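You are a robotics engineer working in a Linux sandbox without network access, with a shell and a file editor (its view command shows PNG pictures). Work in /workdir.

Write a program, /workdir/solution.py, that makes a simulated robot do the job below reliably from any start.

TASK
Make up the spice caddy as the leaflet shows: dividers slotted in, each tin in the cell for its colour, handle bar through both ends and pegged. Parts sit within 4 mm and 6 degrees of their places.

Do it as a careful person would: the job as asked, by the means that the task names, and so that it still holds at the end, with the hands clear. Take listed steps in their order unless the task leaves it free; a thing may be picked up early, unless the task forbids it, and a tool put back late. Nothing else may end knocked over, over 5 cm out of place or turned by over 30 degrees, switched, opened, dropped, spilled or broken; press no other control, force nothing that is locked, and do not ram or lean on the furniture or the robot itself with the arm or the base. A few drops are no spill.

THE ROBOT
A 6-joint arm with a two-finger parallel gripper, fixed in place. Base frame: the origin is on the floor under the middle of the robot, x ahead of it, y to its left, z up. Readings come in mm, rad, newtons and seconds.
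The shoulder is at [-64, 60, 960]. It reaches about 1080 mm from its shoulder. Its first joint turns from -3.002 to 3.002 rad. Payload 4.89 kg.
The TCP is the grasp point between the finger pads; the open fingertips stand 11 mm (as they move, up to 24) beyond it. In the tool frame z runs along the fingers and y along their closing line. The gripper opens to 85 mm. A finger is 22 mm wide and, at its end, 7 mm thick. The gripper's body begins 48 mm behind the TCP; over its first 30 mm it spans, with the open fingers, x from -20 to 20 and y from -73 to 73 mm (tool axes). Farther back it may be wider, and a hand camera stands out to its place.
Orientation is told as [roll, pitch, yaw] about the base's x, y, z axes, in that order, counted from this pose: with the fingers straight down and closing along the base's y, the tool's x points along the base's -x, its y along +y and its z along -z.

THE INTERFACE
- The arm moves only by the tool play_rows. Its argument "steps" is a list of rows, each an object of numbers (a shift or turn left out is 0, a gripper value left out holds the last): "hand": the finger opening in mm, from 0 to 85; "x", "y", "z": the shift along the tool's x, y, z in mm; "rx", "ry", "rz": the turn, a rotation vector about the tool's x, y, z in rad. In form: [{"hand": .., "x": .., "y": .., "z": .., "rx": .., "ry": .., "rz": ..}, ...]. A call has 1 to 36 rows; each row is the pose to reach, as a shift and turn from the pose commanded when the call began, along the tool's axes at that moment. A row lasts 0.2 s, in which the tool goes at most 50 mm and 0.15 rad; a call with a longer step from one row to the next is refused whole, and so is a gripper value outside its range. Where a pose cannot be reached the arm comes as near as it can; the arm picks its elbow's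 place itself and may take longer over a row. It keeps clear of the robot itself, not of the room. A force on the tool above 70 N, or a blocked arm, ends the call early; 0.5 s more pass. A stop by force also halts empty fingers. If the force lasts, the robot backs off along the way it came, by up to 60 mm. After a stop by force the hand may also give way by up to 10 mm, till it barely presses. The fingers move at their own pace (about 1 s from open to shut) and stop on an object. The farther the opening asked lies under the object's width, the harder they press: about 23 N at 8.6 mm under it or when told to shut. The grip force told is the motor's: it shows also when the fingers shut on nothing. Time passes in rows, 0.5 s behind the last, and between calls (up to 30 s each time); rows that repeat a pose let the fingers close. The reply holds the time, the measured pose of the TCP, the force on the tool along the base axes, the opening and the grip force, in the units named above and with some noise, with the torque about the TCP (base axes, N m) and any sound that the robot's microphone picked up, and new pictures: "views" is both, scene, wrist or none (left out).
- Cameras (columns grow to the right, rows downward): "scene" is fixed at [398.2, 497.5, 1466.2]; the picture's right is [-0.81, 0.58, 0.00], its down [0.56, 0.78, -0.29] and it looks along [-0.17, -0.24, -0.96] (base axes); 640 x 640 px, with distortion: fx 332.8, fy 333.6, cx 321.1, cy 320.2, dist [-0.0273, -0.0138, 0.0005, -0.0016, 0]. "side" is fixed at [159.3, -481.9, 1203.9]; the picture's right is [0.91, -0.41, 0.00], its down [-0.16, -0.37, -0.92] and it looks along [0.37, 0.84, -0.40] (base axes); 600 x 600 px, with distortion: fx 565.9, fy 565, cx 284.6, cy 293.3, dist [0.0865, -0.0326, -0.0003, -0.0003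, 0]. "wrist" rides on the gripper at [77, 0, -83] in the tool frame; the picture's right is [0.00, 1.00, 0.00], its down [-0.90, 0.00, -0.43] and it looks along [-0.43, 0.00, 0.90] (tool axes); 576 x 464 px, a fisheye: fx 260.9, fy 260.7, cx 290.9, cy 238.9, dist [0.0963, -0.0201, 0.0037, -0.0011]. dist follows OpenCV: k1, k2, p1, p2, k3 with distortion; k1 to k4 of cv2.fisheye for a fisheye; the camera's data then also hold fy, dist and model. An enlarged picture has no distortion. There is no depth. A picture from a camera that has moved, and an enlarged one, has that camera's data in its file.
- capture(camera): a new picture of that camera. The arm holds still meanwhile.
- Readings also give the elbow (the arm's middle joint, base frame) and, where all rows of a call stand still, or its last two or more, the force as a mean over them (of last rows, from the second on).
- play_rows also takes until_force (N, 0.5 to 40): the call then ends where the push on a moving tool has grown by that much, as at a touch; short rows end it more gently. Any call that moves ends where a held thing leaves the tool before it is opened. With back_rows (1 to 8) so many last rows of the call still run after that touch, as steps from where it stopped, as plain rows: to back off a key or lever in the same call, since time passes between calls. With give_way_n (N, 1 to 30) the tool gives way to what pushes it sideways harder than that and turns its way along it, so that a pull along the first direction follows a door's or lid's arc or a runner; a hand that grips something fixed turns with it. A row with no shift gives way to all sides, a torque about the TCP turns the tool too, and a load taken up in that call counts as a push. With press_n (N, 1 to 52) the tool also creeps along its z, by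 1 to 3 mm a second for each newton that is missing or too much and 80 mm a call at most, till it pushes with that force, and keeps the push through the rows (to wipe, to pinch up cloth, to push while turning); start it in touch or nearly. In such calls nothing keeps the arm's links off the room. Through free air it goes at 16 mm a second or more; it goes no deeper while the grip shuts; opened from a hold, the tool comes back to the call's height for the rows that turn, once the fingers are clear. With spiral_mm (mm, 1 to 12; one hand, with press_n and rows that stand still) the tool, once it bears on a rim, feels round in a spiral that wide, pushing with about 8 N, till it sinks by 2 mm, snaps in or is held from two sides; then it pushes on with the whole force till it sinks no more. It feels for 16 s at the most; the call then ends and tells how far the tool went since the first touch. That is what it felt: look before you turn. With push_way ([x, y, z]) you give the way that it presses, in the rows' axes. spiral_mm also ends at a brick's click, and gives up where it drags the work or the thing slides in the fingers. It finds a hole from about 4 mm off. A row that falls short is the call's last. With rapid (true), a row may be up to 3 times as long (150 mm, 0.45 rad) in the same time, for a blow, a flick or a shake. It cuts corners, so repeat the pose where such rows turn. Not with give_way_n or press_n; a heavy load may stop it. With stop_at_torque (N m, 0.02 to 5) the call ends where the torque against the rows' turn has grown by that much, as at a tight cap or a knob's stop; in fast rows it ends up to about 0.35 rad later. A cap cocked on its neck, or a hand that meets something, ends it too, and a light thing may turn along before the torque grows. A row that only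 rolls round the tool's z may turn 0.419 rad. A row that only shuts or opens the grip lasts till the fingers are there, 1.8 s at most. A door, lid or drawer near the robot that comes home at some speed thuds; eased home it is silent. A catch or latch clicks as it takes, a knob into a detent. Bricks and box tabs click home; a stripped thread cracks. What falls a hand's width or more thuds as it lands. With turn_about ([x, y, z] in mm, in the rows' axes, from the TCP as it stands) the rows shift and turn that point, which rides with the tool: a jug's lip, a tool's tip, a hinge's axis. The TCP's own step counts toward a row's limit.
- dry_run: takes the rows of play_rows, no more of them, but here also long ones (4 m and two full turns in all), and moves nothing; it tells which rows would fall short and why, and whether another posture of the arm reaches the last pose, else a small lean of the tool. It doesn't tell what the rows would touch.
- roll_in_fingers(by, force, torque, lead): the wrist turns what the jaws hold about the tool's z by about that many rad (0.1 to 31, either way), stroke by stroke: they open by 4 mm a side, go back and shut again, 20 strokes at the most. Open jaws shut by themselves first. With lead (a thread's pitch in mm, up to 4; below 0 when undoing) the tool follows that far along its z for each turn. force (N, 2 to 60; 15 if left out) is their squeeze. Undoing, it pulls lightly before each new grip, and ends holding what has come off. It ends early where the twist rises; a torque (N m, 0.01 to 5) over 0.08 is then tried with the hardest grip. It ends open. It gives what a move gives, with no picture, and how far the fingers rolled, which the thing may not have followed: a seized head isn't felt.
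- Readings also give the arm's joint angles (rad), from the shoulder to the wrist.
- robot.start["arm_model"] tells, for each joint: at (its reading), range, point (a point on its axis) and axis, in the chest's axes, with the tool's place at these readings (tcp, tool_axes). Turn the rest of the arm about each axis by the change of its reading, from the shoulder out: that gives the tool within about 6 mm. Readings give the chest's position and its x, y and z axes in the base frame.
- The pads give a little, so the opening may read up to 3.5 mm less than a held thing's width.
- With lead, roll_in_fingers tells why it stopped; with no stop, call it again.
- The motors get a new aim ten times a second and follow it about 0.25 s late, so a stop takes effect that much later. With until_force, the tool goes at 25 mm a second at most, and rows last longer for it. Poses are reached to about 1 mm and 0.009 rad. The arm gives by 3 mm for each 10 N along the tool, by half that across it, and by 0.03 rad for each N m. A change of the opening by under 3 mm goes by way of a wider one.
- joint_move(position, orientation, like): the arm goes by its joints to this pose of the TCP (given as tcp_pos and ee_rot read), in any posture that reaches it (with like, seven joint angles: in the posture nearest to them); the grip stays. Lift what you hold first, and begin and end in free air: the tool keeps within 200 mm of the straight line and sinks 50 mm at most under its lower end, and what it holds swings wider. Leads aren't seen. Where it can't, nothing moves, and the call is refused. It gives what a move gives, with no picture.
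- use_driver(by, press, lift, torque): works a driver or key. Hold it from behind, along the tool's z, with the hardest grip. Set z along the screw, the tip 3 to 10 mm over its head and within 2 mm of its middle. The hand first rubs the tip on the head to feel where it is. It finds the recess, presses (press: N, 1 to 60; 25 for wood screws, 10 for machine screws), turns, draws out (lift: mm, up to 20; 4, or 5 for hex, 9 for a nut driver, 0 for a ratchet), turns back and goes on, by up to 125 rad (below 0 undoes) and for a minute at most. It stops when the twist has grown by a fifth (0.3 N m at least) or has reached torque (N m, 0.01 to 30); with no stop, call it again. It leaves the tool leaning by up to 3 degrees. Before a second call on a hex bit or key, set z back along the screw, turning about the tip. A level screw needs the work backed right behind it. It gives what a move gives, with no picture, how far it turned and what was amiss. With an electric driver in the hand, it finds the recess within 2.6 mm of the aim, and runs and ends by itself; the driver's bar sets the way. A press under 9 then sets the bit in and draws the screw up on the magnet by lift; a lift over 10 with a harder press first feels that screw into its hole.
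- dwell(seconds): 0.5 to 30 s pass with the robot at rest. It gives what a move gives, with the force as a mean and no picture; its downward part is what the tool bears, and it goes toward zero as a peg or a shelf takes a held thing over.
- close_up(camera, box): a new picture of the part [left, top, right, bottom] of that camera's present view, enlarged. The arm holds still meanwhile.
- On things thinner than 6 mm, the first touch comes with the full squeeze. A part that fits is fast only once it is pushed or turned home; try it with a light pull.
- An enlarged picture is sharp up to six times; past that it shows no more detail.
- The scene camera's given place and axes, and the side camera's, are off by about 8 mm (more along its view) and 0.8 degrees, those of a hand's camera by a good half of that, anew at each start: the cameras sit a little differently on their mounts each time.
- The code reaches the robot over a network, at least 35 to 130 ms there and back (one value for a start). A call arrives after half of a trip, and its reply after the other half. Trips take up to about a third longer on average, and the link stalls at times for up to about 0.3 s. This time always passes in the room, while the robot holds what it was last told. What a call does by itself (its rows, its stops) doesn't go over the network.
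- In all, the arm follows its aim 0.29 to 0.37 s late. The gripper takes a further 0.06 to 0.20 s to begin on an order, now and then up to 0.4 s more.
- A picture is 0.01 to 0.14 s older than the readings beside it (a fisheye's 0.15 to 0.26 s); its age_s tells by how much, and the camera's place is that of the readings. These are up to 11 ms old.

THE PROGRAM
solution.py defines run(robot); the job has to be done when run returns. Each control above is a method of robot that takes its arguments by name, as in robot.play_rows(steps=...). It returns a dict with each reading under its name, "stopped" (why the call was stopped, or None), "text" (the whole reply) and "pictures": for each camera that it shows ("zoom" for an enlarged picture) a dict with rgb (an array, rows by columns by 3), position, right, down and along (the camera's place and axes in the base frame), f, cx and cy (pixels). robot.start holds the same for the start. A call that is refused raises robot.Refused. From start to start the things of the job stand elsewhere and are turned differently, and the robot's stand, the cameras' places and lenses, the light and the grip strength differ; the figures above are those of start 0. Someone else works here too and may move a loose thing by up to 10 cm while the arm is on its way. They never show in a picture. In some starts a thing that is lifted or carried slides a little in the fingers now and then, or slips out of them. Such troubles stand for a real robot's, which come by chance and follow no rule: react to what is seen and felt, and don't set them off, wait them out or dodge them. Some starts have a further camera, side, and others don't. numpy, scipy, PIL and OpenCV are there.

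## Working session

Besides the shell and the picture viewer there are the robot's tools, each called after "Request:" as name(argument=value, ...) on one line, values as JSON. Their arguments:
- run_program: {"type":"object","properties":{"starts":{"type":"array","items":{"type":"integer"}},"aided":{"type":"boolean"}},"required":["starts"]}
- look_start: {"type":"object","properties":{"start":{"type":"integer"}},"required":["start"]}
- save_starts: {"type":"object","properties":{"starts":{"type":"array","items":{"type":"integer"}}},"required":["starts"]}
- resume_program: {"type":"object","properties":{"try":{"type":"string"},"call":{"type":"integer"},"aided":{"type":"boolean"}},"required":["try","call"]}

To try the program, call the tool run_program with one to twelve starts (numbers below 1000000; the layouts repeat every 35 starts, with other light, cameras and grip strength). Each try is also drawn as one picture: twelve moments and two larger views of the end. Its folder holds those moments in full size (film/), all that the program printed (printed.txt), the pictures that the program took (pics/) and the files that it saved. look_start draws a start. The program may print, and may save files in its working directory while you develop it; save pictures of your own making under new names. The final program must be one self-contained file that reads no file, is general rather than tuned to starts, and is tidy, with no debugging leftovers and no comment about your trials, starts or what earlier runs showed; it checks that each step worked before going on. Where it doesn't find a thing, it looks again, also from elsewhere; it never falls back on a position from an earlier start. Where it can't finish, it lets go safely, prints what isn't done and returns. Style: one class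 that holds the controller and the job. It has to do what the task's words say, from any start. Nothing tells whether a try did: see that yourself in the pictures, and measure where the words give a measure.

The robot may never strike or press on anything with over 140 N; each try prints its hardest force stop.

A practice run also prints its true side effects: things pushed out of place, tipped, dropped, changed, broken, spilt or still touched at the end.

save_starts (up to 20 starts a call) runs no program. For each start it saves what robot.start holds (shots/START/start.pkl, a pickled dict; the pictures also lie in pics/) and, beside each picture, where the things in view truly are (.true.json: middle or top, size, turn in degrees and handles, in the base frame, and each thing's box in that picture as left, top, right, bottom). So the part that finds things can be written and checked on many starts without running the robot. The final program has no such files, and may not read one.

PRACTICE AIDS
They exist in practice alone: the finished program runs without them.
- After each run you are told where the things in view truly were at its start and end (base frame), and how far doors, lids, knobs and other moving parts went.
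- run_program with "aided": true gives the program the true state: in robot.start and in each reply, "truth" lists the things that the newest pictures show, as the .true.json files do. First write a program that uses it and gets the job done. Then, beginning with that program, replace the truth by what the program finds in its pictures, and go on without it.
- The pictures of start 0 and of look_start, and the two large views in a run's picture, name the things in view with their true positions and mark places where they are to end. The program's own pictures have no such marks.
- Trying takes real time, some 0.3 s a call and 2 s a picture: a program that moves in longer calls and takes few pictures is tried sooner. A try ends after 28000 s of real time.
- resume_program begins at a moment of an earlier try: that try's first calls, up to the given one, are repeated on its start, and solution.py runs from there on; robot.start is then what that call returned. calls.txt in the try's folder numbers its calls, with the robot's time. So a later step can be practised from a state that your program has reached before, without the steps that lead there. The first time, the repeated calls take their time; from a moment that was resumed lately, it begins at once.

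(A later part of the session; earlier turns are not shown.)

```bash
cd /workdir; cat src/a_geom.py src/b_view.py src/c_edge.py
```

```text
"""Makes up the spice caddy: dividers, tins, handle bar and pegs.

Lengths are in mm. Once the caddy is found, all poses (4 x 4 matrices) are in the work frame: its origin is
under the middle of the caddy on the top of the mat, x runs from the caddy's front to its back, z is up.
"""
import itertools
from contextlib import contextmanager, suppress
from functools import lru_cache
from types import SimpleNamespace as Record

import cv2
import numpy as np
from scipy import fft, ndimage
from scipy.optimize import linear_sum_assignment
from scipy.spatial import ConvexHull
from scipy.spatial.transform import Rotation

X, Y, Z = np.eye(3)

# The kit.
MAT_HEIGHT = 750.0                      # over the floor; a first guess that the survey refines
TABLE_Z = -10.0
TABLE = (-280, 510, -595, 595)
MAT = (-200, 130, -360, 360)
FLOOR_Z, RIM_Z = 18.0, 54.0             # the caddy's floor and the top of its walls
END_IN, END_OUT = 147.6, 159.1          # the faces of its end boards
END_OUTLINE = [(-69.2, 0), (-69.2, 66), (-21.7, 156), (-12.8, 161.8), (12.8, 161.8), (21.7, 156), (69.2, 66),
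               (69.2, 0)]
HOLE_Z = 140.0
SLOTS = (-87.0, -29.0, 29.0, 87.0)
CELL_X, CELL_Y = (30.0, -30.0), (116.0, 58.0, 0.0, -58.0, -116.0)
SHORT, LONG, BAR = np.array([123.0, 5, 36]), np.array([293.0, 5, 36]), np.array([380.0, 16, 16])
SHORT_STANDS = [(-130.0, y) for y in (-268.0, -222.0, 222.0, 268.0)]
LONG_STAND, BAR_STAND = (-120.0, 0.0), (-172.0, 0.0)
PEG_HOLDERS, HOLDER_TOP = [(-150.0, -322.0), (-150.0, 322.0)], 25.0
LEAFLET = [(0, -210, -5), (0, 210, -5), (149, 210, 253), (149, -210, 253)]      # from the middle of its foot
PEG_HOLE = 170.5                        # from the middle of the bar
TIN = ((-40.0, 40.0, 22.0),)                            # cylinders round the axis: from, to, radius
PEG = ((-32.0, -8.0, 4.0), (-8.0, 8.0, 7.0))            # counted from the middle of the head
TIN_PROFILE = ((-40, 19), (-38, 21.4), (25, 21.4), (25, 21.9), (39.5, 22))      # heights and radii
PEG_PROFILE = ((-31.7, 2.3), (-25, 3.9), (-7.6, 3.9), (-7.6, 6.8), (6.6, 6.8), (7.8, 5.7))

# The leaflet's plan, back row first and each row from the left, with each colour's hue, saturation and lightness.
ROWS = (('black', 'green', 'pink', 'white', 'blue'), ('red', 'yellow', 'purple', 'orange', 'teal'))
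COLOURS = {'black': (30, 0.2, 0.26), 'green': (112, 0.48, 0.52), 'pink': (352, 0.4, 0.72), 'white': (33, 0.18, 0.75),
           'blue': (224, 0.47, 0.53), 'red': (6, 0.77, 0.7), 'yellow': (45, 0.8, 0.77), 'purple': (280, 0.41, 0.52),
           'orange': (26, 0.77, 0.9), 'teal': (177, 0.48, 0.5),
           'brass': (39, 0.77, 0.6), 'walnut': (22, 0.5, 0.6), 'birch': (38, 0.32, 0.75)}

# The robot.
TOOL_DOWN = np.diag([-1.0, 1.0, -1.0])
UPPER_ARM, FOREARM, WRIST_SIDE, WRIST_AHEAD, TOOL_LENGTH = 425.0, 392.0, 134.0, 100.0, 242.0
LINK_RADII = (66.0, 41.0, 47.0)         # of the forearm, the first wrist link and the rest of the wrist
JOINT_LOW = np.array([-2.9, -1.2, 0.12, -0.9, 0.35, -2.98])
JOINT_HIGH = np.array([2.9, 1.9, 2.75, 4.2, 2.79, 2.98])
CAMERA_PLACE, CAMERA_PITCH = np.array([77.0, 0.0, -82.0]), 0.4442
SEARCH_DISTANCE = 390.0
HOVER = 70.0                            # the hand's distance from a grasp for the last look
SURVEY = [(-130, -370), (90, -370), (30, -110), (-130, -125), (-130, 125), (30, 110), (90, 370), (-130, 370)]
OUTSKIRTS = [(x, y) for x in (-130, 100, 320) for y in (-500, 500)] + [(300, -300), (300, 300)]
LEVEL, FREELY = (5, 5, 0.4, 0.003, 0.003, 0.05), (4, 4, 3, 0.05, 0.05, 0.05)     # how a part may shift and turn
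AWKWARD = 45.0                          # the cost at which a plan is given up


# ---------------------------------------------------------------- poses

def unit(v):
    return v / np.maximum(np.linalg.norm(v, axis=-1, keepdims=True), 1e-9)


def turn(axis, angle=1.0):
    return cv2.Rodrigues(np.asarray(axis, float) * angle)[0]


def rotvec(rotation):
    return Rotation.from_matrix(rotation).as_rotvec()


def pose(place=(0, 0, 0), rotation=None):
    result = np.eye(4)
    result[:3, 3] = place
    if rotation is not None:
        result[:3, :3] = rotation
    return result


def inverse(t):
    return pose(-t[:3, :3].T @ t[:3, 3], t[:3, :3].T)


def apply(t, points):
    return np.asarray(points, float) @ t[:3, :3].T + t[:3, 3]


def shifted(t, by):
    return pose(t[:3, 3] + by, t[:3, :3])


def turned(t, rotation, about):
    return pose(about + rotation @ (t[:3, 3] - about), rotation @ t[:3, :3])


def nudged(t, x):
    """The pose moved by a shift and a rotation vector, both in its own axes."""
    return t @ pose(x[:3], turn(x[3:6]))


def blend(a, b, share):
    step = rotvec(a[:3, :3].T @ b[:3, :3])
    return pose(a[:3, 3] + share * (b[:3, 3] - a[:3, 3]), a[:3, :3] @ turn(step, share))


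def gap(a, b):
    """Distance and angle between two poses."""
    cosine = (np.trace(a[:3, :3].T @ b[:3, :3]) - 1) / 2
    return np.linalg.norm(a[:3, 3] - b[:3, 3]), np.arccos(np.clip(cosine, -1, 1))


def line(a, b, step, angle_step=0.12):
    """Poses along the straight way from a (left out) to b."""
    distance, angle = gap(a, b)
    count = max(1, int(np.ceil(max(distance / step, angle / angle_step))))
    return [blend(a, b, k / count) for k in range(1, count + 1)]


def heading(angle):
    return np.array([np.cos(angle), np.sin(angle), 0.0])


def axis_frame(axis):
    """A rotation whose z is the given axis and whose y is level."""
    side = unit(np.cross(Z, axis)) if abs(axis[2]) < 0.9999 else Y
    return np.column_stack([np.cross(side, axis), side, axis])


def around(count):
    return np.arange(count) * 2 * np.pi / count


def within(rectangle, points, margin=0.0):
    x, y = np.asarray(points)[..., 0], np.asarray(points)[..., 1]
    return ((x > rectangle[0] + margin) & (x < rectangle[1] - margin)
            & (y > rectangle[2] + margin) & (y < rectangle[3] - margin))


def ground(points):
    return np.where(within(MAT, points), 0.0, TABLE_Z)


CAMERA = pose(CAMERA_PLACE, turn(Y, -CAMERA_PITCH) @ turn(Z, np.pi / 2))


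# ---------------------------------------------------------------- the arm, about its first axis

def arm_joints(tool):
    """Joint angles (elbow up) for a tool pose, or None where it is out of comfortable reach."""
    wrist = tool[:3, 3] - TOOL_LENGTH * tool[:3, 2]
    radius = np.hypot(wrist[0], wrist[1])
    if radius < 240:
        return None
    pan = np.arctan2(wrist[1], wrist[0]) - np.arcsin(WRIST_SIDE / radius)
    n = turn(Z, -pan) @ tool[:3, :3] @ TOOL_DOWN
    pitch, lean, roll = np.arctan2(n[0, 2], n[2, 2]), np.arcsin(np.clip(n[1, 2], -1, 1)), np.arctan2(n[1, 0], n[1, 1])
    ahead = np.sqrt(radius ** 2 - WRIST_SIDE ** 2) - WRIST_AHEAD * np.cos(pitch)
    up = wrist[2] + WRIST_AHEAD * np.sin(pitch)
    cosine = (ahead ** 2 + up ** 2 - UPPER_ARM ** 2 - FOREARM ** 2) / (2 * UPPER_ARM * FOREARM)
    if abs(cosine) > 1:
        return None
    elbow = np.arccos(cosine)
    shoulder = np.arctan2(ahead, up) - np.arctan2(FOREARM * np.sin(elbow), UPPER_ARM + FOREARM * cosine)
    q = np.array([pan, shoulder, elbow, shoulder + elbow - pitch, np.pi / 2 + lean, -roll])
    return q if np.all(q > JOINT_LOW) and np.all(q < JOINT_HIGH) else None


def arm_links(q):
    """The tool pose, and points along the middle of the forearm and wrist."""
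    pan = turn(Z, q[0])
    pitch = q[1] + q[2] - q[3]
    elbow = UPPER_ARM * np.array([np.sin(q[1]), 0, np.cos(q[1])])
    first = elbow + FOREARM * np.array([np.sin(q[1] + q[2]), 0, np.cos(q[1] + q[2])])
    second = first + WRIST_SIDE * Y
    third = second + WRIST_AHEAD * np.array([np.cos(pitch), 0, -np.sin(pitch)])
    rotation = turn(Y, pitch) @ turn(X, np.pi / 2 - q[4]) @ turn(Z, -q[5]) @ TOOL_DOWN
    spines = [np.linspace(elbow, first, 18) + 8 * Y, np.linspace(first, second, 9),
              np.vstack([np.linspace(1.15 * second - 0.15 * third, third, 6),
                         np.linspace(third - 15 * rotation[:, 2], third + 55 * rotation[:, 2], 4)])]
    return pose(pan @ (third + TOOL_LENGTH * rotation[:, 2]), pan @ rotation), [spine @ pan.T for spine in spines]


def fingertip(opening):
    """How far the fingertips stand beyond the TCP."""
    return np.sqrt(57.15 ** 2 - (opening / 2 - 5.7) ** 2) - 32.8


def box_skin(low, high, step):
    """Points on the faces of a box."""
    ticks = [np.linspace(a, b, int(np.ceil(abs(b - a) / step)) + 1) for a, b in zip(low, high)]
    points = np.stack(np.meshgrid(*ticks), -1).reshape(-1, 3)
    return points[(np.isclose(points, low) | np.isclose(points, high)).any(1)]


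def round_skin(sections, step):
    """Points on the sides of a stack of cylinders."""
    return np.array([radius * heading(a) + z * Z for low, high, radius in sections
                     for z in np.linspace(low, high, int(np.ceil((high - low) / step)) + 1)
                     for a in around(max(6, int(6.3 * radius / step)))])


@lru_cache(maxsize=None)
def hand_skin(opening):
    """Points on the gripper and its camera, in the tool frame."""
    tip, y = fingertip(opening), opening / 2
    knuckle = np.array([0, 60 + 0.12 * opening, -60 - 0.2 * opening])
    link = [np.array([x, y + 27, tip - 47]) * (1 - s) + (knuckle + x * X) * s
            for x in (-14, 0, 14) for s in np.linspace(0, 1.15, 6)]
    finger = np.vstack([box_skin((-11, y, tip - 37), (11, y + 7, tip), 7.5),
                        box_skin((-7, y + 13, tip - 37), (7, y + 13, tip - 6), 8),
                        box_skin((-14, y + 2, tip - 52), (14, y + 26, tip - 39), 14), link])
    camera = apply(CAMERA, box_skin((-14, -14, -27), (14, 14, 2), 15))
    return np.vstack([finger, finger * [1, -1, 1], camera, [(48, 0, -103), (60, 0, -98)],
                      box_skin((-20, -36, -82), (20, 36, -48), 18), round_skin([(-190, -86, 38)], 20),
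                      box_skin((-53, -13, -110), (-30, 13, -74), 13)])


# ---------------------------------------------------------------- solids

def solid(corners, margin=0.0):
    """A convex obstacle. The margin is extra room that moves should leave around it."""
    corners = np.asarray(corners, float)
    planes = np.unique(ConvexHull(corners).equations.round(4), axis=0)
    return Record(corners=corners, planes=planes, low=corners.min(0), high=corners.max(0), margin=margin)


def moved(solids, t):
    result = []
    for body in solids:
        corners = apply(t, body.corners)
        result.append(Record(corners=corners, planes=body.planes @ inverse(t), low=corners.min(0), high=corners.max(0),
                             margin=body.margin))
    return result


def box_corners(low, high):
    return np.array(list(itertools.product(*zip(low, high))), float)


def block(low, high, margin=0.0):
    return solid(box_corners(low, high), margin)


def clearance(points, solids, enough=30.0):
    """The least distance (at most `enough`) from any of the points to any of the solids."""
    least, low, high = enough, points.min(0), points.max(0)
    for body in solids:
        if max((body.low - high).max(), (low - body.high).max()) - body.margin >= least:
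            continue
        outside = np.maximum(np.maximum(body.low - points, points - body.high), 0)
        outside = np.sqrt(np.einsum('ij,ij->i', outside, outside))
        near = outside <= max(least + body.margin, 0)
        if near.any():
            depth = (body.planes[:, :3] @ points[near].T + body.planes[:, 3:]).max(0)
            least = min(least, np.where(depth > 0, np.maximum(depth, outside[near]), depth).min() - body.margin)
    return least


def hidden(points, eye, solids):
    """Which points have a solid between themselves and the eye."""
    result = np.zeros(len(points), bool)
    low, high = np.minimum(points.min(0), eye), np.maximum(points.max(0), eye)
    for body in solids:
        if (body.low > high).any() or (body.high < low + 1).any():
            continue
        start = body.planes[:, :3] @ points.T + body.planes[:, 3:] + 1.0
        slope = body.planes[:, :3] @ (eye - points).T
        cut = -start / np.where(abs(slope) < 1e-9, 1e-9, slope)
        result |= np.where(slope <= -1e-9, cut, 0).max(0) < np.where(slope > -1e-9, cut, 1).min(0)
    return result


def caddy_solids():
    result = [block((-69.2, -END_OUT, 0), (69.2, END_OUT, FLOOR_Z))]
    for s in (1, -1):
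        result.append(block((s * 57.5, -END_IN, 0), (s * 69.2, END_IN, RIM_Z)))
        result.append(solid([(x, s * y, z) for x, z in END_OUTLINE for y in (END_IN, END_OUT)]))
    return result


def bench_solids():
    """The table and the wall behind it, and the mat with its stands."""
    result = [block((TABLE[0], TABLE[2], -700), (TABLE[1], 1500, TABLE_Z), -2),
              block((MAT[0], MAT[2], -100), (MAT[1], MAT[3], 0), -2),
              block((TABLE[1] - 70, -1500, 100), (TABLE[1] + 100, 1500, 1500))]
    for clip in CLIPS:
        result += moved([block((-6, side * 3.2, 0), (6, side * 11.5, 12)) for side in (1, -1)], clip)
    result += [block((-188, y - 7, 0), (-156, y + 7, 10)) for y in (-110, 110)]
    result += [solid(round_skin([(0, HOLDER_TOP, 13)], 9) + [x, y, 0]) for x, y in PEG_HOLDERS]
    return result


CADDY = caddy_solids()
CLIPS = [pose((x + d, y, 0)) for x, y in SHORT_STANDS for d in (-36.5, 36.5)]     # the two halves of each stand
CLIPS += [pose((LONG_STAND[0], y, 0), turn(Z, np.pi / 2)) for y in (-88.0, 88.0)]


# ---------------------------------------------------------------- pictures

def make_view(picture):
    """A picture with its camera. `told` is the camera's pose as read, `pose` the best known one."""
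    u, _, vt = np.linalg.svd(np.column_stack([picture['right'], picture['down'], picture['along']]))
    told = pose(picture['position'], u @ vt)
    rgb = np.asarray(picture['rgb'], np.float32) / 255
    return Record(rgb=rgb, lab=cv2.cvtColor(rgb, cv2.COLOR_RGB2Lab) * np.float32([1, 1.5, 1.5]), told=told, pose=told,
                  focal=np.array([picture['f'], picture.get('fy', picture['f'])]),
                  middle=np.array([picture['cx'], picture['cy']]) - 0.5, model=picture.get('model'),
                  dist=picture.get('dist'), usable=np.ones(rgb.shape[:2], np.float32),
                  brightness=max(np.percentile(rgb[::8, ::8].max(-1), 75), 0.05), cast=np.ones(3))


def project(view, points, camera=None):
    q = apply(inverse(view.pose if camera is None else camera), points)
    if view.model == 'fisheye':
        radius = np.maximum(np.hypot(q[..., 0], q[..., 1]), 1e-9)
        angle = np.minimum(np.arctan2(radius, q[..., 2]), 1.6)
        flat = q[..., :2] * (angle * np.polyval([*view.dist[::-1], 1], angle ** 2) / radius)[..., None]
    else:
        flat = q[..., :2] / np.maximum(q[..., 2:], 1.0)
        if view.dist is not None:
            k1, k2, p1, p2, k3 = view.dist
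            r2 = np.minimum((flat ** 2).sum(-1, keepdims=True), 2.5)
            flat = flat * (np.polyval([k3, k2, k1, 1], r2) + 2 * flat @ [[p2], [p1]]) + r2 * [p2, p1]
    return view.middle + view.focal * flat


def sample(image, pixels):
    """The image's values at pixels of any shape; zero outside."""
    flat = np.clip(pixels.reshape(-1, 2), -9, 9999).astype(np.float32)
    count = len(flat)
    flat = np.pad(flat, ((0, 256 - count % 256), (0, 0))).reshape(-1, 256, 2)
    values = cv2.remap(image, flat, None, cv2.INTER_LINEAR)
    return values.reshape(-1, *image.shape[2:])[:count].reshape(*pixels.shape[:-1], *image.shape[2:])


def mask_hand(view, opening, mount, spare):
    """Marks the parts of a wrist picture that the gripper or the lens's rim takes up."""
    tip, y = fingertip(opening), opening / 2
    parts = [box_corners((-22, -75, -75), (22, 75, -44))]
    for s in (1, -1):
        parts.append(box_corners((-11 - spare, s * (y - spare), tip - 40), (11 + spare, s * (y + 13 + spare), tip + spare)))
        parts.append(np.vstack([box_corners((-16, s * (y - spare), tip - 45), (16, s * (y + 30), tip - 35 + spare)),
                                box_corners((-22, 0, -70), (22, s * 78, -55))]))
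    for corners in parts:
        points = np.vstack([corners * share + corner * (1 - share) for corner in corners for share in (0.5, 1)])
        pixels = np.clip(project(view, points, CAMERA @ mount), -9999, 9999)
        cv2.fillConvexPoly(view.usable, cv2.convexHull(pixels.astype(np.int32)), 0)
    if view.model == 'fisheye':
        rows, columns = np.indices(view.usable.shape)
        view.usable[np.hypot(columns - view.middle[0], rows - view.middle[1]) > 1.19 * view.focal[0]] = 0


def in_sight(view, points, solids=()):
    return (sample(view.usable, project(view, points)) > 0.99) & ~hidden(points, view.pose[:3, 3], solids)


def plane_grid(rectangle, step, z):
    x, y = np.meshgrid(np.arange(rectangle[0], rectangle[1], step), np.arange(rectangle[2], rectangle[3], step),
                       indexing='ij')
    return np.stack([x, y, np.full(x.shape, z)], -1).astype(float)


# ---------------------------------------------------------------- fitting shapes to edges

def along_edges(segments, step):
    """Points along straight edges, each followed by its edge's direction."""
    rows = []
    for a, b in np.asarray(segments, float):
        count = max(1, round(np.linalg.norm(b - a) / step))
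        rows += [np.r_[a + (b - a) * (k + 0.5) / count, unit(b - a)] for k in range(count)]
    return np.array(rows).reshape(-1, 6)


def loop(corners):
    return list(zip(corners, [*corners[1:], corners[0]]))


def frame_edges(x0, x1, y0, y1, z):
    return loop([(x0, y0, z), (x1, y0, z), (x1, y1, z), (x0, y1, z)])


def caddy_edges():
    segments = []
    for s in (1, -1):
        segments += [((s * x, -140, z), (s * x, 140, z)) for x, z in ((69.2, 0), (69.2, RIM_Z))]
        segments += [((s * 57.5, y - 22, RIM_Z), (s * 57.5, y + 22, RIM_Z)) for y in CELL_Y]
        segments += [((x - 22, s * 142.7, RIM_Z), (x + 22, s * 142.7, RIM_Z)) for x in CELL_X]
        segments += loop([(x, s * END_OUT, z) for x, z in END_OUTLINE])
        segments += loop([(x, s * END_IN, z) for x, z in END_OUTLINE])[1:6]
    return segments


def mat_edges():
    segments = frame_edges(*MAT, 0)
    for (x, y), (dx, dy) in [(stand, SHORT[:2] / 2) for stand in SHORT_STANDS] + [(LONG_STAND, LONG[1::-1] / 2)]:
        segments += frame_edges(x - dx, x + dx, y - dy, y + dy, SHORT[2])
    return segments


CADDY_OUTLINE = along_edges(caddy_edges(), 4)


def placed(t, outline):
    return apply(t, outline[:, :3]), outline[:, 3:] @ t[:3, :3].T


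def find_edges(view, place, outline, reach, solids=()):
    """Looks across each point of an outline for the picture's edge, up to `reach` mm to either side.

    Each edge found is told as the normal of its plane through the camera, in the camera's axes.
    """
    outline = outline[in_sight(view, apply(place, outline[:, :3]), solids)] if len(outline) else outline
    if not len(outline):
        return Record(view=view, points=np.zeros((0, 3)), normals=np.zeros((0, 3)), blur=np.zeros(0), tried=0)
    points, tangents = placed(place, outline)
    eye = view.pose[:3, 3]
    across = unit(np.cross(tangents, points - eye))
    pixels = project(view, points)
    sideways, lengthways = project(view, points + across) - pixels, unit(project(view, points + tangents) - pixels)
    scale = np.maximum(np.linalg.norm(sideways, axis=1), 0.05)
    span = max(2, int(reach * np.median(scale))) + 1
    steps = np.arange(-span - 1.0, span + 2)
    track = pixels[:, None] + unit(sideways)[:, None] * steps[:, None]
    profile = np.mean([sample(view.lab, track + lengthways[:, None] * d) for d in (-2, -1, 0, 1, 2)], 0)
    change = np.linalg.norm(profile[:, 2:] - profile[:, :-2], axis=2)
    inner = change[:, 1:-1]
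    merit = (np.minimum(inner, 15) * np.exp(-1.5 * (steps[2:-2] / span) ** 2)
             * (inner >= change[:, 2:]) * (inner > change[:, :-2]) * (inner > 3))
    best = merit.argmax(1)
    before, peak, after = (change[np.arange(len(best)), best + k] for k in range(3))
    offset = (steps[best + 2] + 0.5 * (before - after) / np.minimum(before - 2 * peak + after, -1e-6)) / scale
    normals = unit(np.cross(tangents, points + across * offset[:, None] - eye)) @ view.pose[:3, :3]
    found = merit.max(1) > 0
    return Record(view=view, points=outline[found, :3], normals=normals[found], tried=len(points),
                  blur=np.hypot(0.16, 0.3 / scale[found]))


def misfit(edges, place, camera=None):
    """How far the model's points lie from the edges found."""
    local = apply(inverse(edges.view.pose if camera is None else camera) @ place, edges.points)
    return np.einsum('ij,ij->i', local, edges.normals)


def settle(errors, x, blur, reach, spread):
    """Robust least squares. `spread` tells how far each unknown may plausibly lie from zero."""
    width = np.maximum(1.5 * blur, reach / 4)
    base = errors(x)
    slopes = np.column_stack([(errors(x + step) - base) * 1000 for step in np.diag(spread) / 1000])
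    change = np.zeros(len(x))
    for _ in range(8):
        weights = 0.3 / (width ** 2 + (base + slopes @ change) ** 2)
        change = -np.linalg.solve(slopes.T * weights @ slopes + np.eye(len(x)), slopes.T * weights @ base + x / spread)
    return x + change * spread


def agreement(found, errors):
    """The share of the visible outline that lies on an edge of the pictures."""
    blur = np.concatenate([edges.blur for edges in found])
    return (abs(errors) < 3 * blur).sum() / (sum(edges.tried for edges in found) + 8)


def fit_shape(views, outline, guess, reaches, spread, solids=(), pivot=None):
    """The pose at which a shape fits the pictures best, and its agreement with them.

    `outline` gives the shape's edges as they are seen from an eye in its own frame. `spread` tells how freely the
    shape may shift along and turn about the axes of `pivot` (the work frame's, if left out).
    """
    x, spread = np.zeros(6), np.maximum(spread, 1e-6)
    pivot = pose(guess[:3, 3]) if pivot is None else pivot
    offset = inverse(pivot) @ guess

    def errors(trial):
        return np.concatenate([misfit(edges, nudged(pivot, trial) @ offset) for edges in found])

    for reach in reaches:
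        place = nudged(pivot, x) @ offset
        found = [find_edges(view, place, outline(apply(inverse(place), view.pose[:3, 3])), reach, solids)
                 for view in views]
        x = settle(errors, x, np.concatenate([edges.blur for edges in found]), reach, spread)
    return nudged(pivot, x) @ offset, agreement(found, errors(x))


def closeness(view, outline, place, solids):
    """Like `agreement`, but for one picture and falling off smoothly with the edges' distances."""
    edges = find_edges(view, place, outline(apply(inverse(place), view.pose[:3, 3])), 0.8, solids)
    return np.exp(-(misfit(edges, place) / edges.blur / 2) ** 2).sum() / (edges.tried + 8)


def calibrate(views, work, reaches):
    """Fits the work frame and the error of the wrist camera's mount to pictures of the caddy and its mat."""
    outline = np.vstack([CADDY_OUTLINE, along_edges(mat_edges(), 12)])
    x, spread = np.zeros(12), np.array([30, 30, 3, 0.002, 0.002, 0.05, 3, 3, 6, 0.007, 0.007, 0.007])

    def camera(view, trial):
        return inverse(nudged(work, trial)) @ nudged(view.told, trial[6:])

    def errors(trial):
        return np.concatenate([misfit(edges, pose(), camera(edges.view, trial)) for edges in found])

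    for reach in reaches:
        for view in views:
            view.pose = camera(view, x)
        found = [find_edges(view, pose(), outline, reach, CADDY) for view in views]
        x = settle(errors, x, np.concatenate([edges.blur for edges in found]), reach, spread)
    for view in views:
        view.pose = camera(view, x)
    return nudged(work, x), nudged(pose(), x[6:]), agreement(found, errors(x))


def edge_spectrum(views, grid):
    """The Fourier transform of the directions of the edges that the pictures show on a level grid."""
    total, count = np.zeros(grid.shape[:2], np.complex64), np.full(grid.shape[:2], 0.5, np.float32)
    for view in views:
        rows, columns = np.nonzero(sample(view.usable, project(view, grid[::8, ::8])))
        if len(rows):
            window = np.s_[8 * max(rows.min() - 1, 0):8 * rows.max() + 8, 8 * max(columns.min() - 1, 0):8 * columns.max() + 8]
            pixels = project(view, grid[window])
            usable = cv2.erode(sample(view.usable, pixels), np.ones((3, 3)))
            dx, dy = np.gradient(sample(cv2.GaussianBlur(view.lab, (3, 3), 0), pixels), axis=(0, 1))
            direction = ((dx + 1j * dy) ** 2).sum(-1)
            total[window] += usable * direction / (abs(direction) + 12)
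            count[window] += usable
    return fft.fft2(ndimage.gaussian_filter(total / count, 1.2)[::2, ::2])


def match_edges(views, outline, area, step, yaws):
    """Slides level edges over an area. For each yaw it yields the places and how well the edges match there."""
    grid = plane_grid(area, step / 2, 0.0)
    spectra = {z: edge_spectrum(views, grid + z * Z) for z in np.unique(outline[:, 2])}
    for yaw in yaws:
        points, tangents = placed(pose(rotation=turn(Z, yaw)), outline)
        total = 0
        for z, spectrum in spectra.items():
            level = outline[:, 2] == z
            template = np.zeros_like(spectrum)
            cells = np.round(points[level, :2] / step).astype(int) % spectrum.shape
            np.add.at(template, tuple(cells.T), -(tangents[level, :2] @ [1, 1j]) ** 2)
            total = total + spectrum * fft.fft2(template).conj()
        yield yaw, grid[::2, ::2], fft.ifft2(total).real / len(outline)


def find_mat(view):
    """The pose of the work frame at which the mat, and the caddy facing the robot on it, match a picture best."""
    outline = along_edges(caddy_edges() + mat_edges(), 6)
    outline = outline[np.isin(outline[:, 2], (0, SHORT[2], RIM_Z)) & (outline[:, 5] == 0)] + [0, 0, MAT_HEIGHT, 0, 0, 0]
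    matches = []
    for yaw, grid, score in match_edges([view], outline, (-320, 1600, -1200, 1200), 6, np.radians(np.arange(-120, 120, 1.5))):
        score = score * (abs(np.hypot(grid[..., 0], grid[..., 1]) - 700) < 300) * (grid @ heading(yaw) > 0)
        best = np.unravel_index(score.argmax(), score.shape)
        matches.append((score[best], pose(grid[best] + MAT_HEIGHT * Z, turn(Z, yaw))))
    return max(matches, key=lambda match: match[0])[1]


def find_leaflet(views):
    """The leaflet with the prop behind it, as a solid."""
    outline = along_edges(loop(LEAFLET), 8)
    views = [view for view in views if in_sight(view, outline[:, :3] + 190 * X).sum() > 10]
    fits = [fit_shape(views, lambda eye: outline, pose((x, y, 0), turn(Z, yaw)), (24, 16, 10, 6, 3, 2),
                      [40, 40, 1, 0, 0.02, 0.2], CADDY)
            for x in (170, 210) for y in (-50, -15, 20) for yaw in (-0.12, 0, 0.12)]
    place = max(fits, key=lambda result: result[1])[0]
    return moved([solid(LEAFLET + [(x, y, TABLE_Z) for x in (-3, 200) for y in (-210, 210)], 2)], place)
```

```bash
cd /workdir; cat src/d_parts.py
```

```text
# ---------------------------------------------------------------- the parts

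def flat_outline(corners, segments, step):
    """The visible edges of a convex body with flat faces, as a function of the eye's place."""
    edges, planes = along_edges(segments, step), solid(corners).planes
    on_face = abs(edges[:, :3] @ planes[:, :3].T + planes[:, 3]) < 0.1
    return lambda eye: edges[(on_face & (planes @ [*eye, 1] > 0)).any(1)]


def round_outline(profile, solids, step):
    """The visible edges of a turned body, given by heights and radii, as a function of the eye's place."""
    corners = np.array([(0, 0, profile[0][0]), *((radius, 0, z) for z, radius in profile), (0, 0, profile[-1][0])], float)
    normals = np.cross(Y, unit(np.diff(corners, axis=0)))
    rims = np.array([np.array([corners[k], Y, normals[k - 1], normals[k]]) @ turn(Z, a)
                     for k in range(1, len(normals)) if np.cross(normals[k], normals[k - 1])[1] > 0.5
                     for a in around(int(6.3 * corners[k, 0] / step))])
    sharp = np.einsum('ij,ij->i', rims[:, 2], rims[:, 3]) < 0.5
    flank = along_edges([(a, b) for a, b in zip(corners, corners[1:]) if b[2] - a[2] > 3], step)

    def outline(eye):
        faces_seen = (np.einsum('ijk,ik->ij', rims[:, 2:], eye - rims[:, 0]) > 0).sum(1)
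        rows = rims[(faces_seen == 1) | (sharp & (faces_seen == 2)), :2].reshape(-1, 6)
        cosine = (flank[:, 0] + flank[:, 3] / flank[:, 5] * (eye[2] - flank[:, 2])) / max(np.hypot(*eye[:2]), 1e-6)
        radius, _, z, outward, _, upward = flank[abs(cosine) < 0.8].T
        for side in (1, -1):
            a = np.arctan2(eye[1], eye[0]) + side * np.arccos(cosine[abs(cosine) < 0.8])
            rows = np.vstack([rows, np.column_stack([radius * np.cos(a), radius * np.sin(a), z,
                                                     outward * np.cos(a), outward * np.sin(a), upward])])
        return rows[~hidden(rows[:, :3], eye, solids)] if len(rows) else rows

    return outline


def box_edges(size):
    return [(a, b) for a, b in itertools.combinations(box_corners(-size / 2, size / 2), 2) if (a != b).sum() == 1]


def hold(cost, point, bite, width, tilt=0.0, roll=0.0):
    """A way to hold a part: `point` lies between the pads, `bite` mm above the fingertips, and then all is rolled."""
    tool = pose(rotation=turn(X, roll)) @ pose(point, turn(Y, tilt) @ TOOL_DOWN) @ pose((bite - fingertip(width)) * Z)
    return Record(cost=cost, tool=tool, width=width)


def low_hold(cost, corner, width, tilt, lying):
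    """A hold on a thin part that lies in the given way, with the lowest corner of the pads at `corner`."""
    way = hold(cost, corner + 11 * np.sign(tilt) * np.array([-np.cos(tilt), 0, np.sin(tilt)]), 0, width, tilt)
    way.tool = pose(rotation=lying.T) @ way.tool
    return way


def flanks(axis, stations):
    """Points on an axis, each with its direction and with how far to either side the part's contour shows."""
    return [np.r_[along * axis, axis, side * radius] for along, radius in stations for side in (1, -1)]


def rest(rotation, height, level, contour, yaws, beyond=0.0):
    """A way for a part to rest, with the contour that it then shows `level` mm over its origin.

    Crosswise marks `beyond` its ends count against edges that run on farther than the part's own would.
    """
    edges = along_edges(loop([(x, y, level) for x, y in contour]), 1.5)
    marks = [(x + np.sign(x) * (6 + d), y, level, *Y) for x, y in contour for d in np.arange(beyond)]
    return Record(rotation=rotation, height=height, edges=np.vstack([edges, *marks]), yaws=yaws)


def oblong(length, width):
    return np.array([(-1, -1), (1, -1), (1, 1), (-1, 1)]) * [length / 2, width / 2]


def ring(radius):
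    return [radius * heading(a)[:2] for a in around(28)]


def box_paint(size):
    return np.array([np.r_[x * size[0] * X + normal * size / 2, normal]
                     for x in np.linspace(-0.42, 0.42, 24) for normal in (Y, -Y, Z, -Z)])


def round_paint(radius, heights, top):
    return np.array([np.r_[radius * heading(a) + z * Z, heading(a)] for z in heights for a in around(24)]
                    + [np.r_[radius / 2 * heading(a) + top * Z, Z] for a in around(6)])


def divider_shape(size, notches, side):
    corners, yaws = box_corners(-size / 2, size / 2), around(int(size[0] / 2)) / 2
    segments = box_edges(size) + [((x + dx, y, 0), (x + dx, y, side * 18))
                                  for x in notches for dx in (-3, 3) for y in (-2.5, 2.5)]
    crossings = [*oblong(size[0], 36), *((x + dx, side * 18) for x in notches for dx in (-5.2, 5.2))]
    segments += [((x, y - 0.1, z), (x, y + 0.1, z)) for x, z in crossings for y in np.linspace(-1.4, 1.4, 3)]
    bodies, palm = [solid(corners)], hand_skin(36)[hand_skin(36)[:, 2] < -45]
    across = [low_hold(abs(x) / 25 + 3 * abs(tilt) + 12 * abs(lean),
                       np.array([x, 0, -1.4 - 18 * abs(np.sin(lean))]), 36 * np.cos(lean) + 5 * abs(np.sin(lean)), tilt,
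                       turn(X, side * np.pi / 2 + lean))
              for x in np.arange(-3, 4) * 15 for tilt in np.arange(-4, 5) * 0.21 for side in (1, -1)
              for lean in np.arange(-3, 4) * 0.17]
    return Record(
        bodies=bodies, skin=box_skin(-size / 2, size / 2, 12), outline=flat_outline(corners, segments, 3),
        paint=box_paint(size), detail=2.5, turns=around(2), lookalike=END_FOR_END,
        sketch=np.array([np.r_[x * size[0], 0, z, X, 0] for x in np.linspace(-0.44, 0.44, 6) for z in (-18, 18)]
                        + [np.r_[x * size[0], 0, z, Z, 0] for x in (-0.5, 0.5) for z in (-9, 0, 9)]),
        rests=[rest(np.eye(3), 18, 18, oblong(size[0], 5), yaws, 25)],
        holds=[hold(abs(x) / 15 + 4 * abs(tilt), (x, 0, 9), 10, 5, tilt)
               for x in (0, -14, 14, -26, 26, -34, 34) for tilt in np.arange(-6, 7) * 0.14 if x * tilt >= 0],
        side_holds=[way for way in across if clearance(apply(way.tool, palm), bodies) > 4]
        + [hold(3, (s * 14, 0, 9), 10, 5, s * tilt, np.pi) for s in (1, -1) for tilt in (0.5, 0.75)])


def bar_shape():
    main = BAR - [10, 0, 0]
    corners = np.vstack([box_corners(-main / 2, main / 2), box_corners((-190, -5, -5), (190, 5, 5))])
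    segments = [(a, b) for a, b in box_edges(main) if a[0] != b[0]]
    for s in (1, -1):
        segments += loop([(s * 190, y, z) for y, z in oblong(10, 10)])
        for z in (-8, 8):
            segments += loop([4.5 * heading(a) + [s * PEG_HOLE, 0, z] for a in around(16)])
    holds, side_holds = ([hold(abs(x - 24) / 10 + 5 * abs(tilt) + extra, (s * x, 0, 0), bite, 16, tilt, roll)
                          for x in (24, 45, 70, 100) for s in (1, -1) for roll in rolls
                          for tilt, bite, extra in ((0, 5.5, 0), (-0.3, 5.5, 0), (0.3, 5.5, 0), (0, 2, 6), (0, -3, 22))]
                         for rolls in ([0], (np.pi / 2, -np.pi / 2)))
    return Record(
        bodies=[solid(corners)], skin=box_skin(-BAR / 2, BAR / 2, 10), outline=flat_outline(corners, segments, 4),
        paint=box_paint(BAR), detail=4.0, turns=around(2), lookalike=pose(rotation=turn(X, np.pi / 4)),
        sketch=np.array(flanks(X, [(x, 9.5) for x in np.linspace(-182, 182, 9)])), holds=holds, side_holds=side_holds,
        rests=[rest(np.eye(3), height, 8, oblong(376, 16), around(200) / 2, 70) for height in (8, 18)])


def tin_shape():
    bodies = [solid(round_skin(TIN, 7))]
    return Record(
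        bodies=bodies, skin=round_skin(TIN, 12), outline=round_outline(TIN_PROFILE, bodies, 3),
        paint=round_paint(21.5, (-28, -20, -12, 32), 40), detail=3.0, turns=around(60), lookalike=END_FOR_END,
        sketch=np.array(flanks(Z, [(z, 21.6) for z in (-30, -10, 10, 30)])
                        + [np.r_[21 * heading(a) + z * Z, heading(a + np.pi / 2), 0] for a in around(6) for z in (-39, 39)]),
        rests=[rest(np.eye(3), 40, 39.5, ring(22), [0.0]), rest(LYING, 21.7, 3, oblong(81, 44), around(24) / 2)],
        holds=[hold(4 * abs(tilt) + extra, (0, 0, z), bite, 44, tilt)
               for tilt in np.arange(-7, 8) * 0.15 for z, bite, extra in ((28, 12, 0), (31, 7, 3))]
        + [hold(20, (0, 0, 34), 3, 44, side * tilt) for tilt in np.arange(8, 17) * 0.05 for side in (1, -1)],
        side_holds=[hold(3 * abs(tilt) + abs(z) / 20 + extra, (0, 0, z), bite, 44, side * np.pi / 2 + tilt)
                    for tilt in np.arange(-4, 5) * 0.23 for side in (1, -1) for z in (0, -25, 25)
                    for bite, extra in ((10, 0), (5, 3))]
        + [hold(extra, (0, 0, -31 * side * np.sign(tilt)), bite, 44, side * np.pi / 2 + tilt)
           for tilt in np.r_[-9:0, 1:10] * 0.075 for side in (1, -1) for bite, extra in ((5, 10), (2.5, 24))]
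        + [Record(cost=5 + 2 * shy, tool=pose(rotation=turn(X, side * np.pi / 2)) @ pose(-(1 + 12 * shy) * Z), width=80)
           for side in (1, -1) for shy in (0, 1)])


def peg_shape():
    bodies, side = [solid(round_skin([section], 4), 3) for section in PEG], [(-32, 3), (-8, 4), (-8, 7), (8, 7)]
    return Record(
        bodies=bodies, skin=round_skin(PEG, 6), outline=round_outline(PEG_PROFILE, bodies, 1.5),
        paint=round_paint(6.8, (-4, 2), 8), detail=2.0, turns=around(36), lookalike=pose(-24 * Z) @ END_FOR_END,
        sketch=np.array(flanks(Z, [(-28, 3), (-21, 3.9), (-13, 3.9), (-5, 6.8), (0, 6.8), (5, 6.8)])),
        rests=[rest(np.eye(3), 32, 7, ring(6.6), [0.0]),
               rest(LYING, 7, 0, side + [(x, -y) for x, y in side[::-1]], around(32))],
        holds=[hold(abs(x) / 4 + 5 * abs(tilt), (x, 0, 2), 7, 14, tilt) for x in (0, -4, 4) for tilt in np.arange(-4, 5) * 0.22]
        + mirrored([low_hold(6, -5.5 * Z, 14, tilt, LYING) for tilt in (0.55, 0.75, 0.95)]),
        side_holds=mirrored([low_hold(3 * abs(tilt), -5 * Z, 14, tilt, LYING) for tilt in (0, -0.4, 0.4)]
                            + [low_hold(4, np.array([-21, 0, -5.5]), 8, -0.78, LYING)]))


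def mirrored(holds):
    """Each hold with the hand's camera on either side."""
    return [Record(cost=way.cost, tool=way.tool @ pose(rotation=turn(Z, angle)), width=way.width)
            for way in holds for angle in around(2)]


END_FOR_END, LYING = pose(rotation=turn(X, np.pi)), turn(Y, np.pi / 2)
SHAPES = {'short divider': divider_shape(SHORT, [0], 1), 'long divider': divider_shape(LONG, SLOTS, -1),
          'tin': tin_shape(), 'bar': bar_shape(), 'peg': peg_shape()}


def face_up(place):
    """A pose of the bar, rolled by quarter turns so that its z is uppermost."""
    return max((place @ pose(rotation=turn(X, roll)) for roll in around(4)), key=lambda rolled: rolled[2, 2])


def part_solids(part):
    return moved(part.shape.bodies, part.pose)


@contextmanager
def supposing(part, place):
    """Puts a part elsewhere (or, given None, nowhere) for the sake of a plan."""
    real, part.pose = part.pose, place
    try:
        yield
    finally:
        part.pose = real


# ---------------------------------------------------------------- finding the parts

def guesses(views, shape, resting, area):
    """The poses in an area at which the pictures most look like a part that rests in the given way."""
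    result, rim = [], abs(resting.edges[:, :2]).max() * np.array([-1, 1, -1, 1])
    for z in (0.0, TABLE_Z):
        best, yaws = -1.0, 0.0
        outline = resting.edges + [0, 0, z + resting.height, 0, 0, 0]
        for yaw, grid, score in match_edges(views, outline, area + rim, shape.detail, resting.yaws):
            best, yaws = np.maximum(score, best), np.where(score > best, yaw, yaws)
        borne = within(MAT, grid, -8) if z == 0 else within(TABLE, grid) & ~within(MAT, grid, 20)
        peaks = borne & within(area, grid) & (best == ndimage.maximum_filter(best, 5)) & (best > 0.06)
        result += zip(best[peaks], grid[peaks] + (z + resting.height) * Z, yaws[peaks])
    result.sort(key=lambda guess: -guess[0])
    return [pose(place, turn(Z, yaw) @ resting.rotation) for _, place, yaw in result[:120]]


def colour_seen(views, paint, place, solids):
    """The usual colour of points on a surface, each given with its normal, against the pictures' brightness.

    A surface that is overexposed all over counts as off-white.
    """
    samples = [np.array([[0.9, 0.85, 0.75]])]
    for view in views:
        points, normals = placed(place, paint)
        facing = np.einsum('ij,ij->i', normals, unit(view.pose[:3, 3] - points)) > 0.22
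        rgb = sample(view.rgb, project(view, points[facing & in_sight(view, points, solids)]))
        samples.append(rgb[np.median(rgb, 1) < 0.85] / (view.brightness * view.cast))
    return np.median(np.vstack(samples), 0)


def colour_error(rgb, name):
    def spot(hue, saturation, lightness):
        chroma = saturation * np.minimum(1, lightness / 0.35) * np.exp(1j * np.radians(hue))
        return np.stack([chroma.real, chroma.imag, 0.3 * np.log(lightness + 0.05)], -1)

    hsv = cv2.cvtColor(np.float32(rgb).reshape(1, -1, 3), cv2.COLOR_RGB2HSV)[0]
    return np.linalg.norm(spot(*hsv.T) - spot(*COLOURS[name]), axis=-1).reshape(np.shape(rgb)[:-1])[()]


def clues(view, colours, blur, known):
    """Maps of a picture's edge directions and of its likeness to the colours, blanked where known solids show."""
    down, right = np.gradient(cv2.GaussianBlur(view.lab, (3, 3), 0), axis=(0, 1))
    direction = ((right + 1j * down) ** 2).sum(-1)
    direction /= -abs(direction) - 20
    error = np.min([colour_error(view.rgb / (view.brightness * view.cast), name) for name in colours], 0)
    likeness = np.maximum(np.exp(-(error / 0.28) ** 2), 0.8 * (view.rgb.min(-1) > 0.85))
    maps = np.float32(np.dstack([direction.real, direction.imag, likeness]) * view.usable[..., None])
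    for body in known:
        cv2.fillConvexPoly(maps, cv2.convexHull(np.int32(np.clip(project(view, body.corners), -9999, 9999))), (0, 0, 0.2))
    return cv2.GaussianBlur(maps, (0, 0), blur * view.focal[0] / SEARCH_DISTANCE)


def free_guesses(views, shape, colours, area, known):
    """Poses at any height and lean at which the pictures look like a part.

    The part's sketch is hung at random on short lines that all pictures show as edges, and then climbs uphill.
    """
    def edge_merit(points, tangents, radii):
        total = 0
        for view, image in zip(views, maps):
            contour = points + radii * unit(np.cross(tangents, points - view.pose[:3, 3]))
            pixels = project(view, contour)
            directions = (unit(project(view, contour + tangents) - pixels) @ [1, -1j]) ** 2
            total += (sample(image, pixels) @ [1, 1j, 0] * directions).real
        return total

    def colour_merit(points):
        return 0.4 * sum(sample(image, project(view, points))[..., 2] for view, image in zip(views, maps))

    def merit(places, rotations):
        points, tangents, inner = (np.swapaxes(rotations @ rows.T, 1, 2) for rows in (sketch[:, :3], sketch[:, 3:6], core))
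        return (edge_merit(places[:, None] + points, tangents, sketch[:, 6:]).mean(1)
                + colour_merit(places[:, None] + inner).mean(1))

    def frames(axes):
        sides = unit(np.cross(axes, chance.normal(size=axes.shape)))
        return np.stack([axes, sides, np.cross(axes, sides)], -1)

    chance, sketch, extent = np.random.default_rng(0), shape.sketch, abs(shape.skin).max(0)
    core, levers = np.unique(sketch[:, :3] * (1 - 7 / np.maximum(extent, 20)), axis=0), np.sqrt(extent @ extent - extent ** 2)
    maps = [clues(view, colours, 0.8 * shape.detail, known) for view in views]
    points = chance.uniform([area[0], area[2], 0], [area[1], area[3], 1], (1200000, 3))
    points[:, 2] = ground(points) + chance.exponential(35, len(points))
    tangents = unit(chance.normal(size=points.shape) * chance.choice([(1, 1, 0.05), (1, 1, 0.7)], len(points)))
    kept = np.argsort(-edge_merit(points, tangents, 0) - 0.5 * colour_merit(points))[:15000].repeat(8)
    strokes = chance.choice(sketch, len(kept))
    own = frames(strokes[:, 3:6] * chance.choice([-1, 1], (len(kept), 1)))
    rotations = frames(tangents[kept]) @ np.swapaxes(own, 1, 2)
    places = points[kept] - np.einsum('nij,nj->ni', rotations, strokes[:, :3] + strokes[:, 6:] * own[..., 1])
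    merits = merit(places, rotations)
    for count, step in [(8000, 5)] * 10 + [(2000, 3)] * 30 + [(500, 1.5)] * 50:
        kept = np.argsort(-merits)
        kept = kept[np.sort(np.unique(places[kept] // shape.detail @ [1, 1e3, 1e6], return_index=True)[1])][:count]
        places, rotations, merits = places[kept], rotations[kept], merits[kept]
        x = chance.normal(0, step, (len(kept), 6)) * (chance.random((len(kept), 6)) < 0.4)
        moves = (places + np.einsum('nij,nj->ni', rotations, x[:, :3] * np.maximum(1, extent / 30)),
                 rotations @ Rotation.from_rotvec(x[:, 3:] / levers).as_matrix())
        trial = merit(*moves)
        better = trial > merits
        places[better], rotations[better], merits[better] = moves[0][better], moves[1][better], trial[better]
    result = []
    for k in np.argsort(-merits):
        if all(np.linalg.norm(places[k] - other[:3, 3]) > 2.5 * shape.detail for other in result):
            result.append(pose(places[k], rotations[k]))
    return result


def showing(views, shape, place):
    return [view for view in views if in_sight(view, apply(place, shape.skin[::5])).any()]


def credit(result):
    """How believable a fitted pose is: parts are seldom upside down."""
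    place, fit = result
    return fit - 0.15 * (place[2, 2] < -0.9)


def sightings(views, shape, colours, hunches, solids, count):
    """Where the pictures bear out guesses at parts of a shape in one of the colours, the surest first."""
    def likely(place, overlap, tolerance):
        if clearance(place[None, :3, 3], solids) < 7 - overlap or clearance(apply(place, shape.skin), solids) < -overlap:
            return False
        rgb = colour_seen(showing(views, shape, place), shape.paint, place, solids)
        return min(colour_error(rgb, name) for name in colours) < tolerance

    found, reaches = [], shape.detail * np.array([3, 2, 1.4, 1, 0.6, 0.4])
    for poses, lean in hunches:
        for guess in itertools.islice((place for place in poses if likely(place, 14, 0.4)), count):
            seen = showing(views, shape, guess)
            place, fit = max((fit_shape(seen, shape.outline, start, reaches, [5, 5, 5, lean, lean, lean], solids)
                              for start in (guess, guess @ shape.lookalike)), key=credit)
            if fit > 0.55 and likely(place, 5, 0.33):
                found.append(Record(pose=place, fit=fit, rgb=colour_seen(seen, shape.paint, place, solids), shape=shape))
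    distinct = []
    for sighting in sorted(found, key=lambda sighting: -credit((sighting.pose, sighting.fit))):
        if all(clearance(apply(sighting.pose, shape.skin * 0.7), part_solids(other)) > 0 for other in distinct):
            distinct.append(sighting)
    return distinct


def goal(route, near, sidesteps=(), rank=0, rest=None, slack=7.5):
    """A place to put a part, with the route there: where careful moving begins, where the last look is taken, and on.

    A part that is held up within `near` of the end has arrived; otherwise the `sidesteps` are tried. `rank` tells how
    many more moves the part may need from there, and `rest` how it settles when the fingers open by `slack`.
    """
    return Record(route=route, near=near, rank=rank, rest=route[-1] if rest is None else rest, slack=slack,
                  offsets=[0 * X] * (1 if rank else 2) + [side * step for step in sidesteps for side in (1, -1)],
                  cost=None if rank else 0)


def from_above(place, rises=(45, 20, 0)):
    return [shifted(place, rise * Z) for rise in rises]


def kit():
    """The parts in the order of the leaflet's steps, each with its seat in the caddy's frame."""
    def part(kind, name, colour, place, yaw=0.0):
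        return Record(kind=kind, name=name, colour=colour, shape=SHAPES[kind], seat=pose(place, turn(Z, yaw)),
                      pose=None, last=None, done=False)

    parts = [part('short divider', f'short divider {k + 1}', 'birch', (0, y, FLOOR_Z + 18)) for k, y in enumerate(SLOTS)]
    parts.append(part('long divider', 'long divider', 'birch', (0, 0, FLOOR_Z + 18), np.pi / 2))
    parts += [part('tin', f'{colour} tin', colour, (x, y, FLOOR_Z + 40))
              for x, row in zip(CELL_X, ROWS) for y, colour in zip(CELL_Y, row)]
    parts.append(part('bar', 'handle bar', 'walnut', (0, 0, HOLE_Z), np.pi / 2))
    return parts + [part('peg', f'{side} peg', 'brass', (0, y, HOLE_Z + 16))
                    for side, y in (('right', -PEG_HOLE), ('left', PEG_HOLE))]
```

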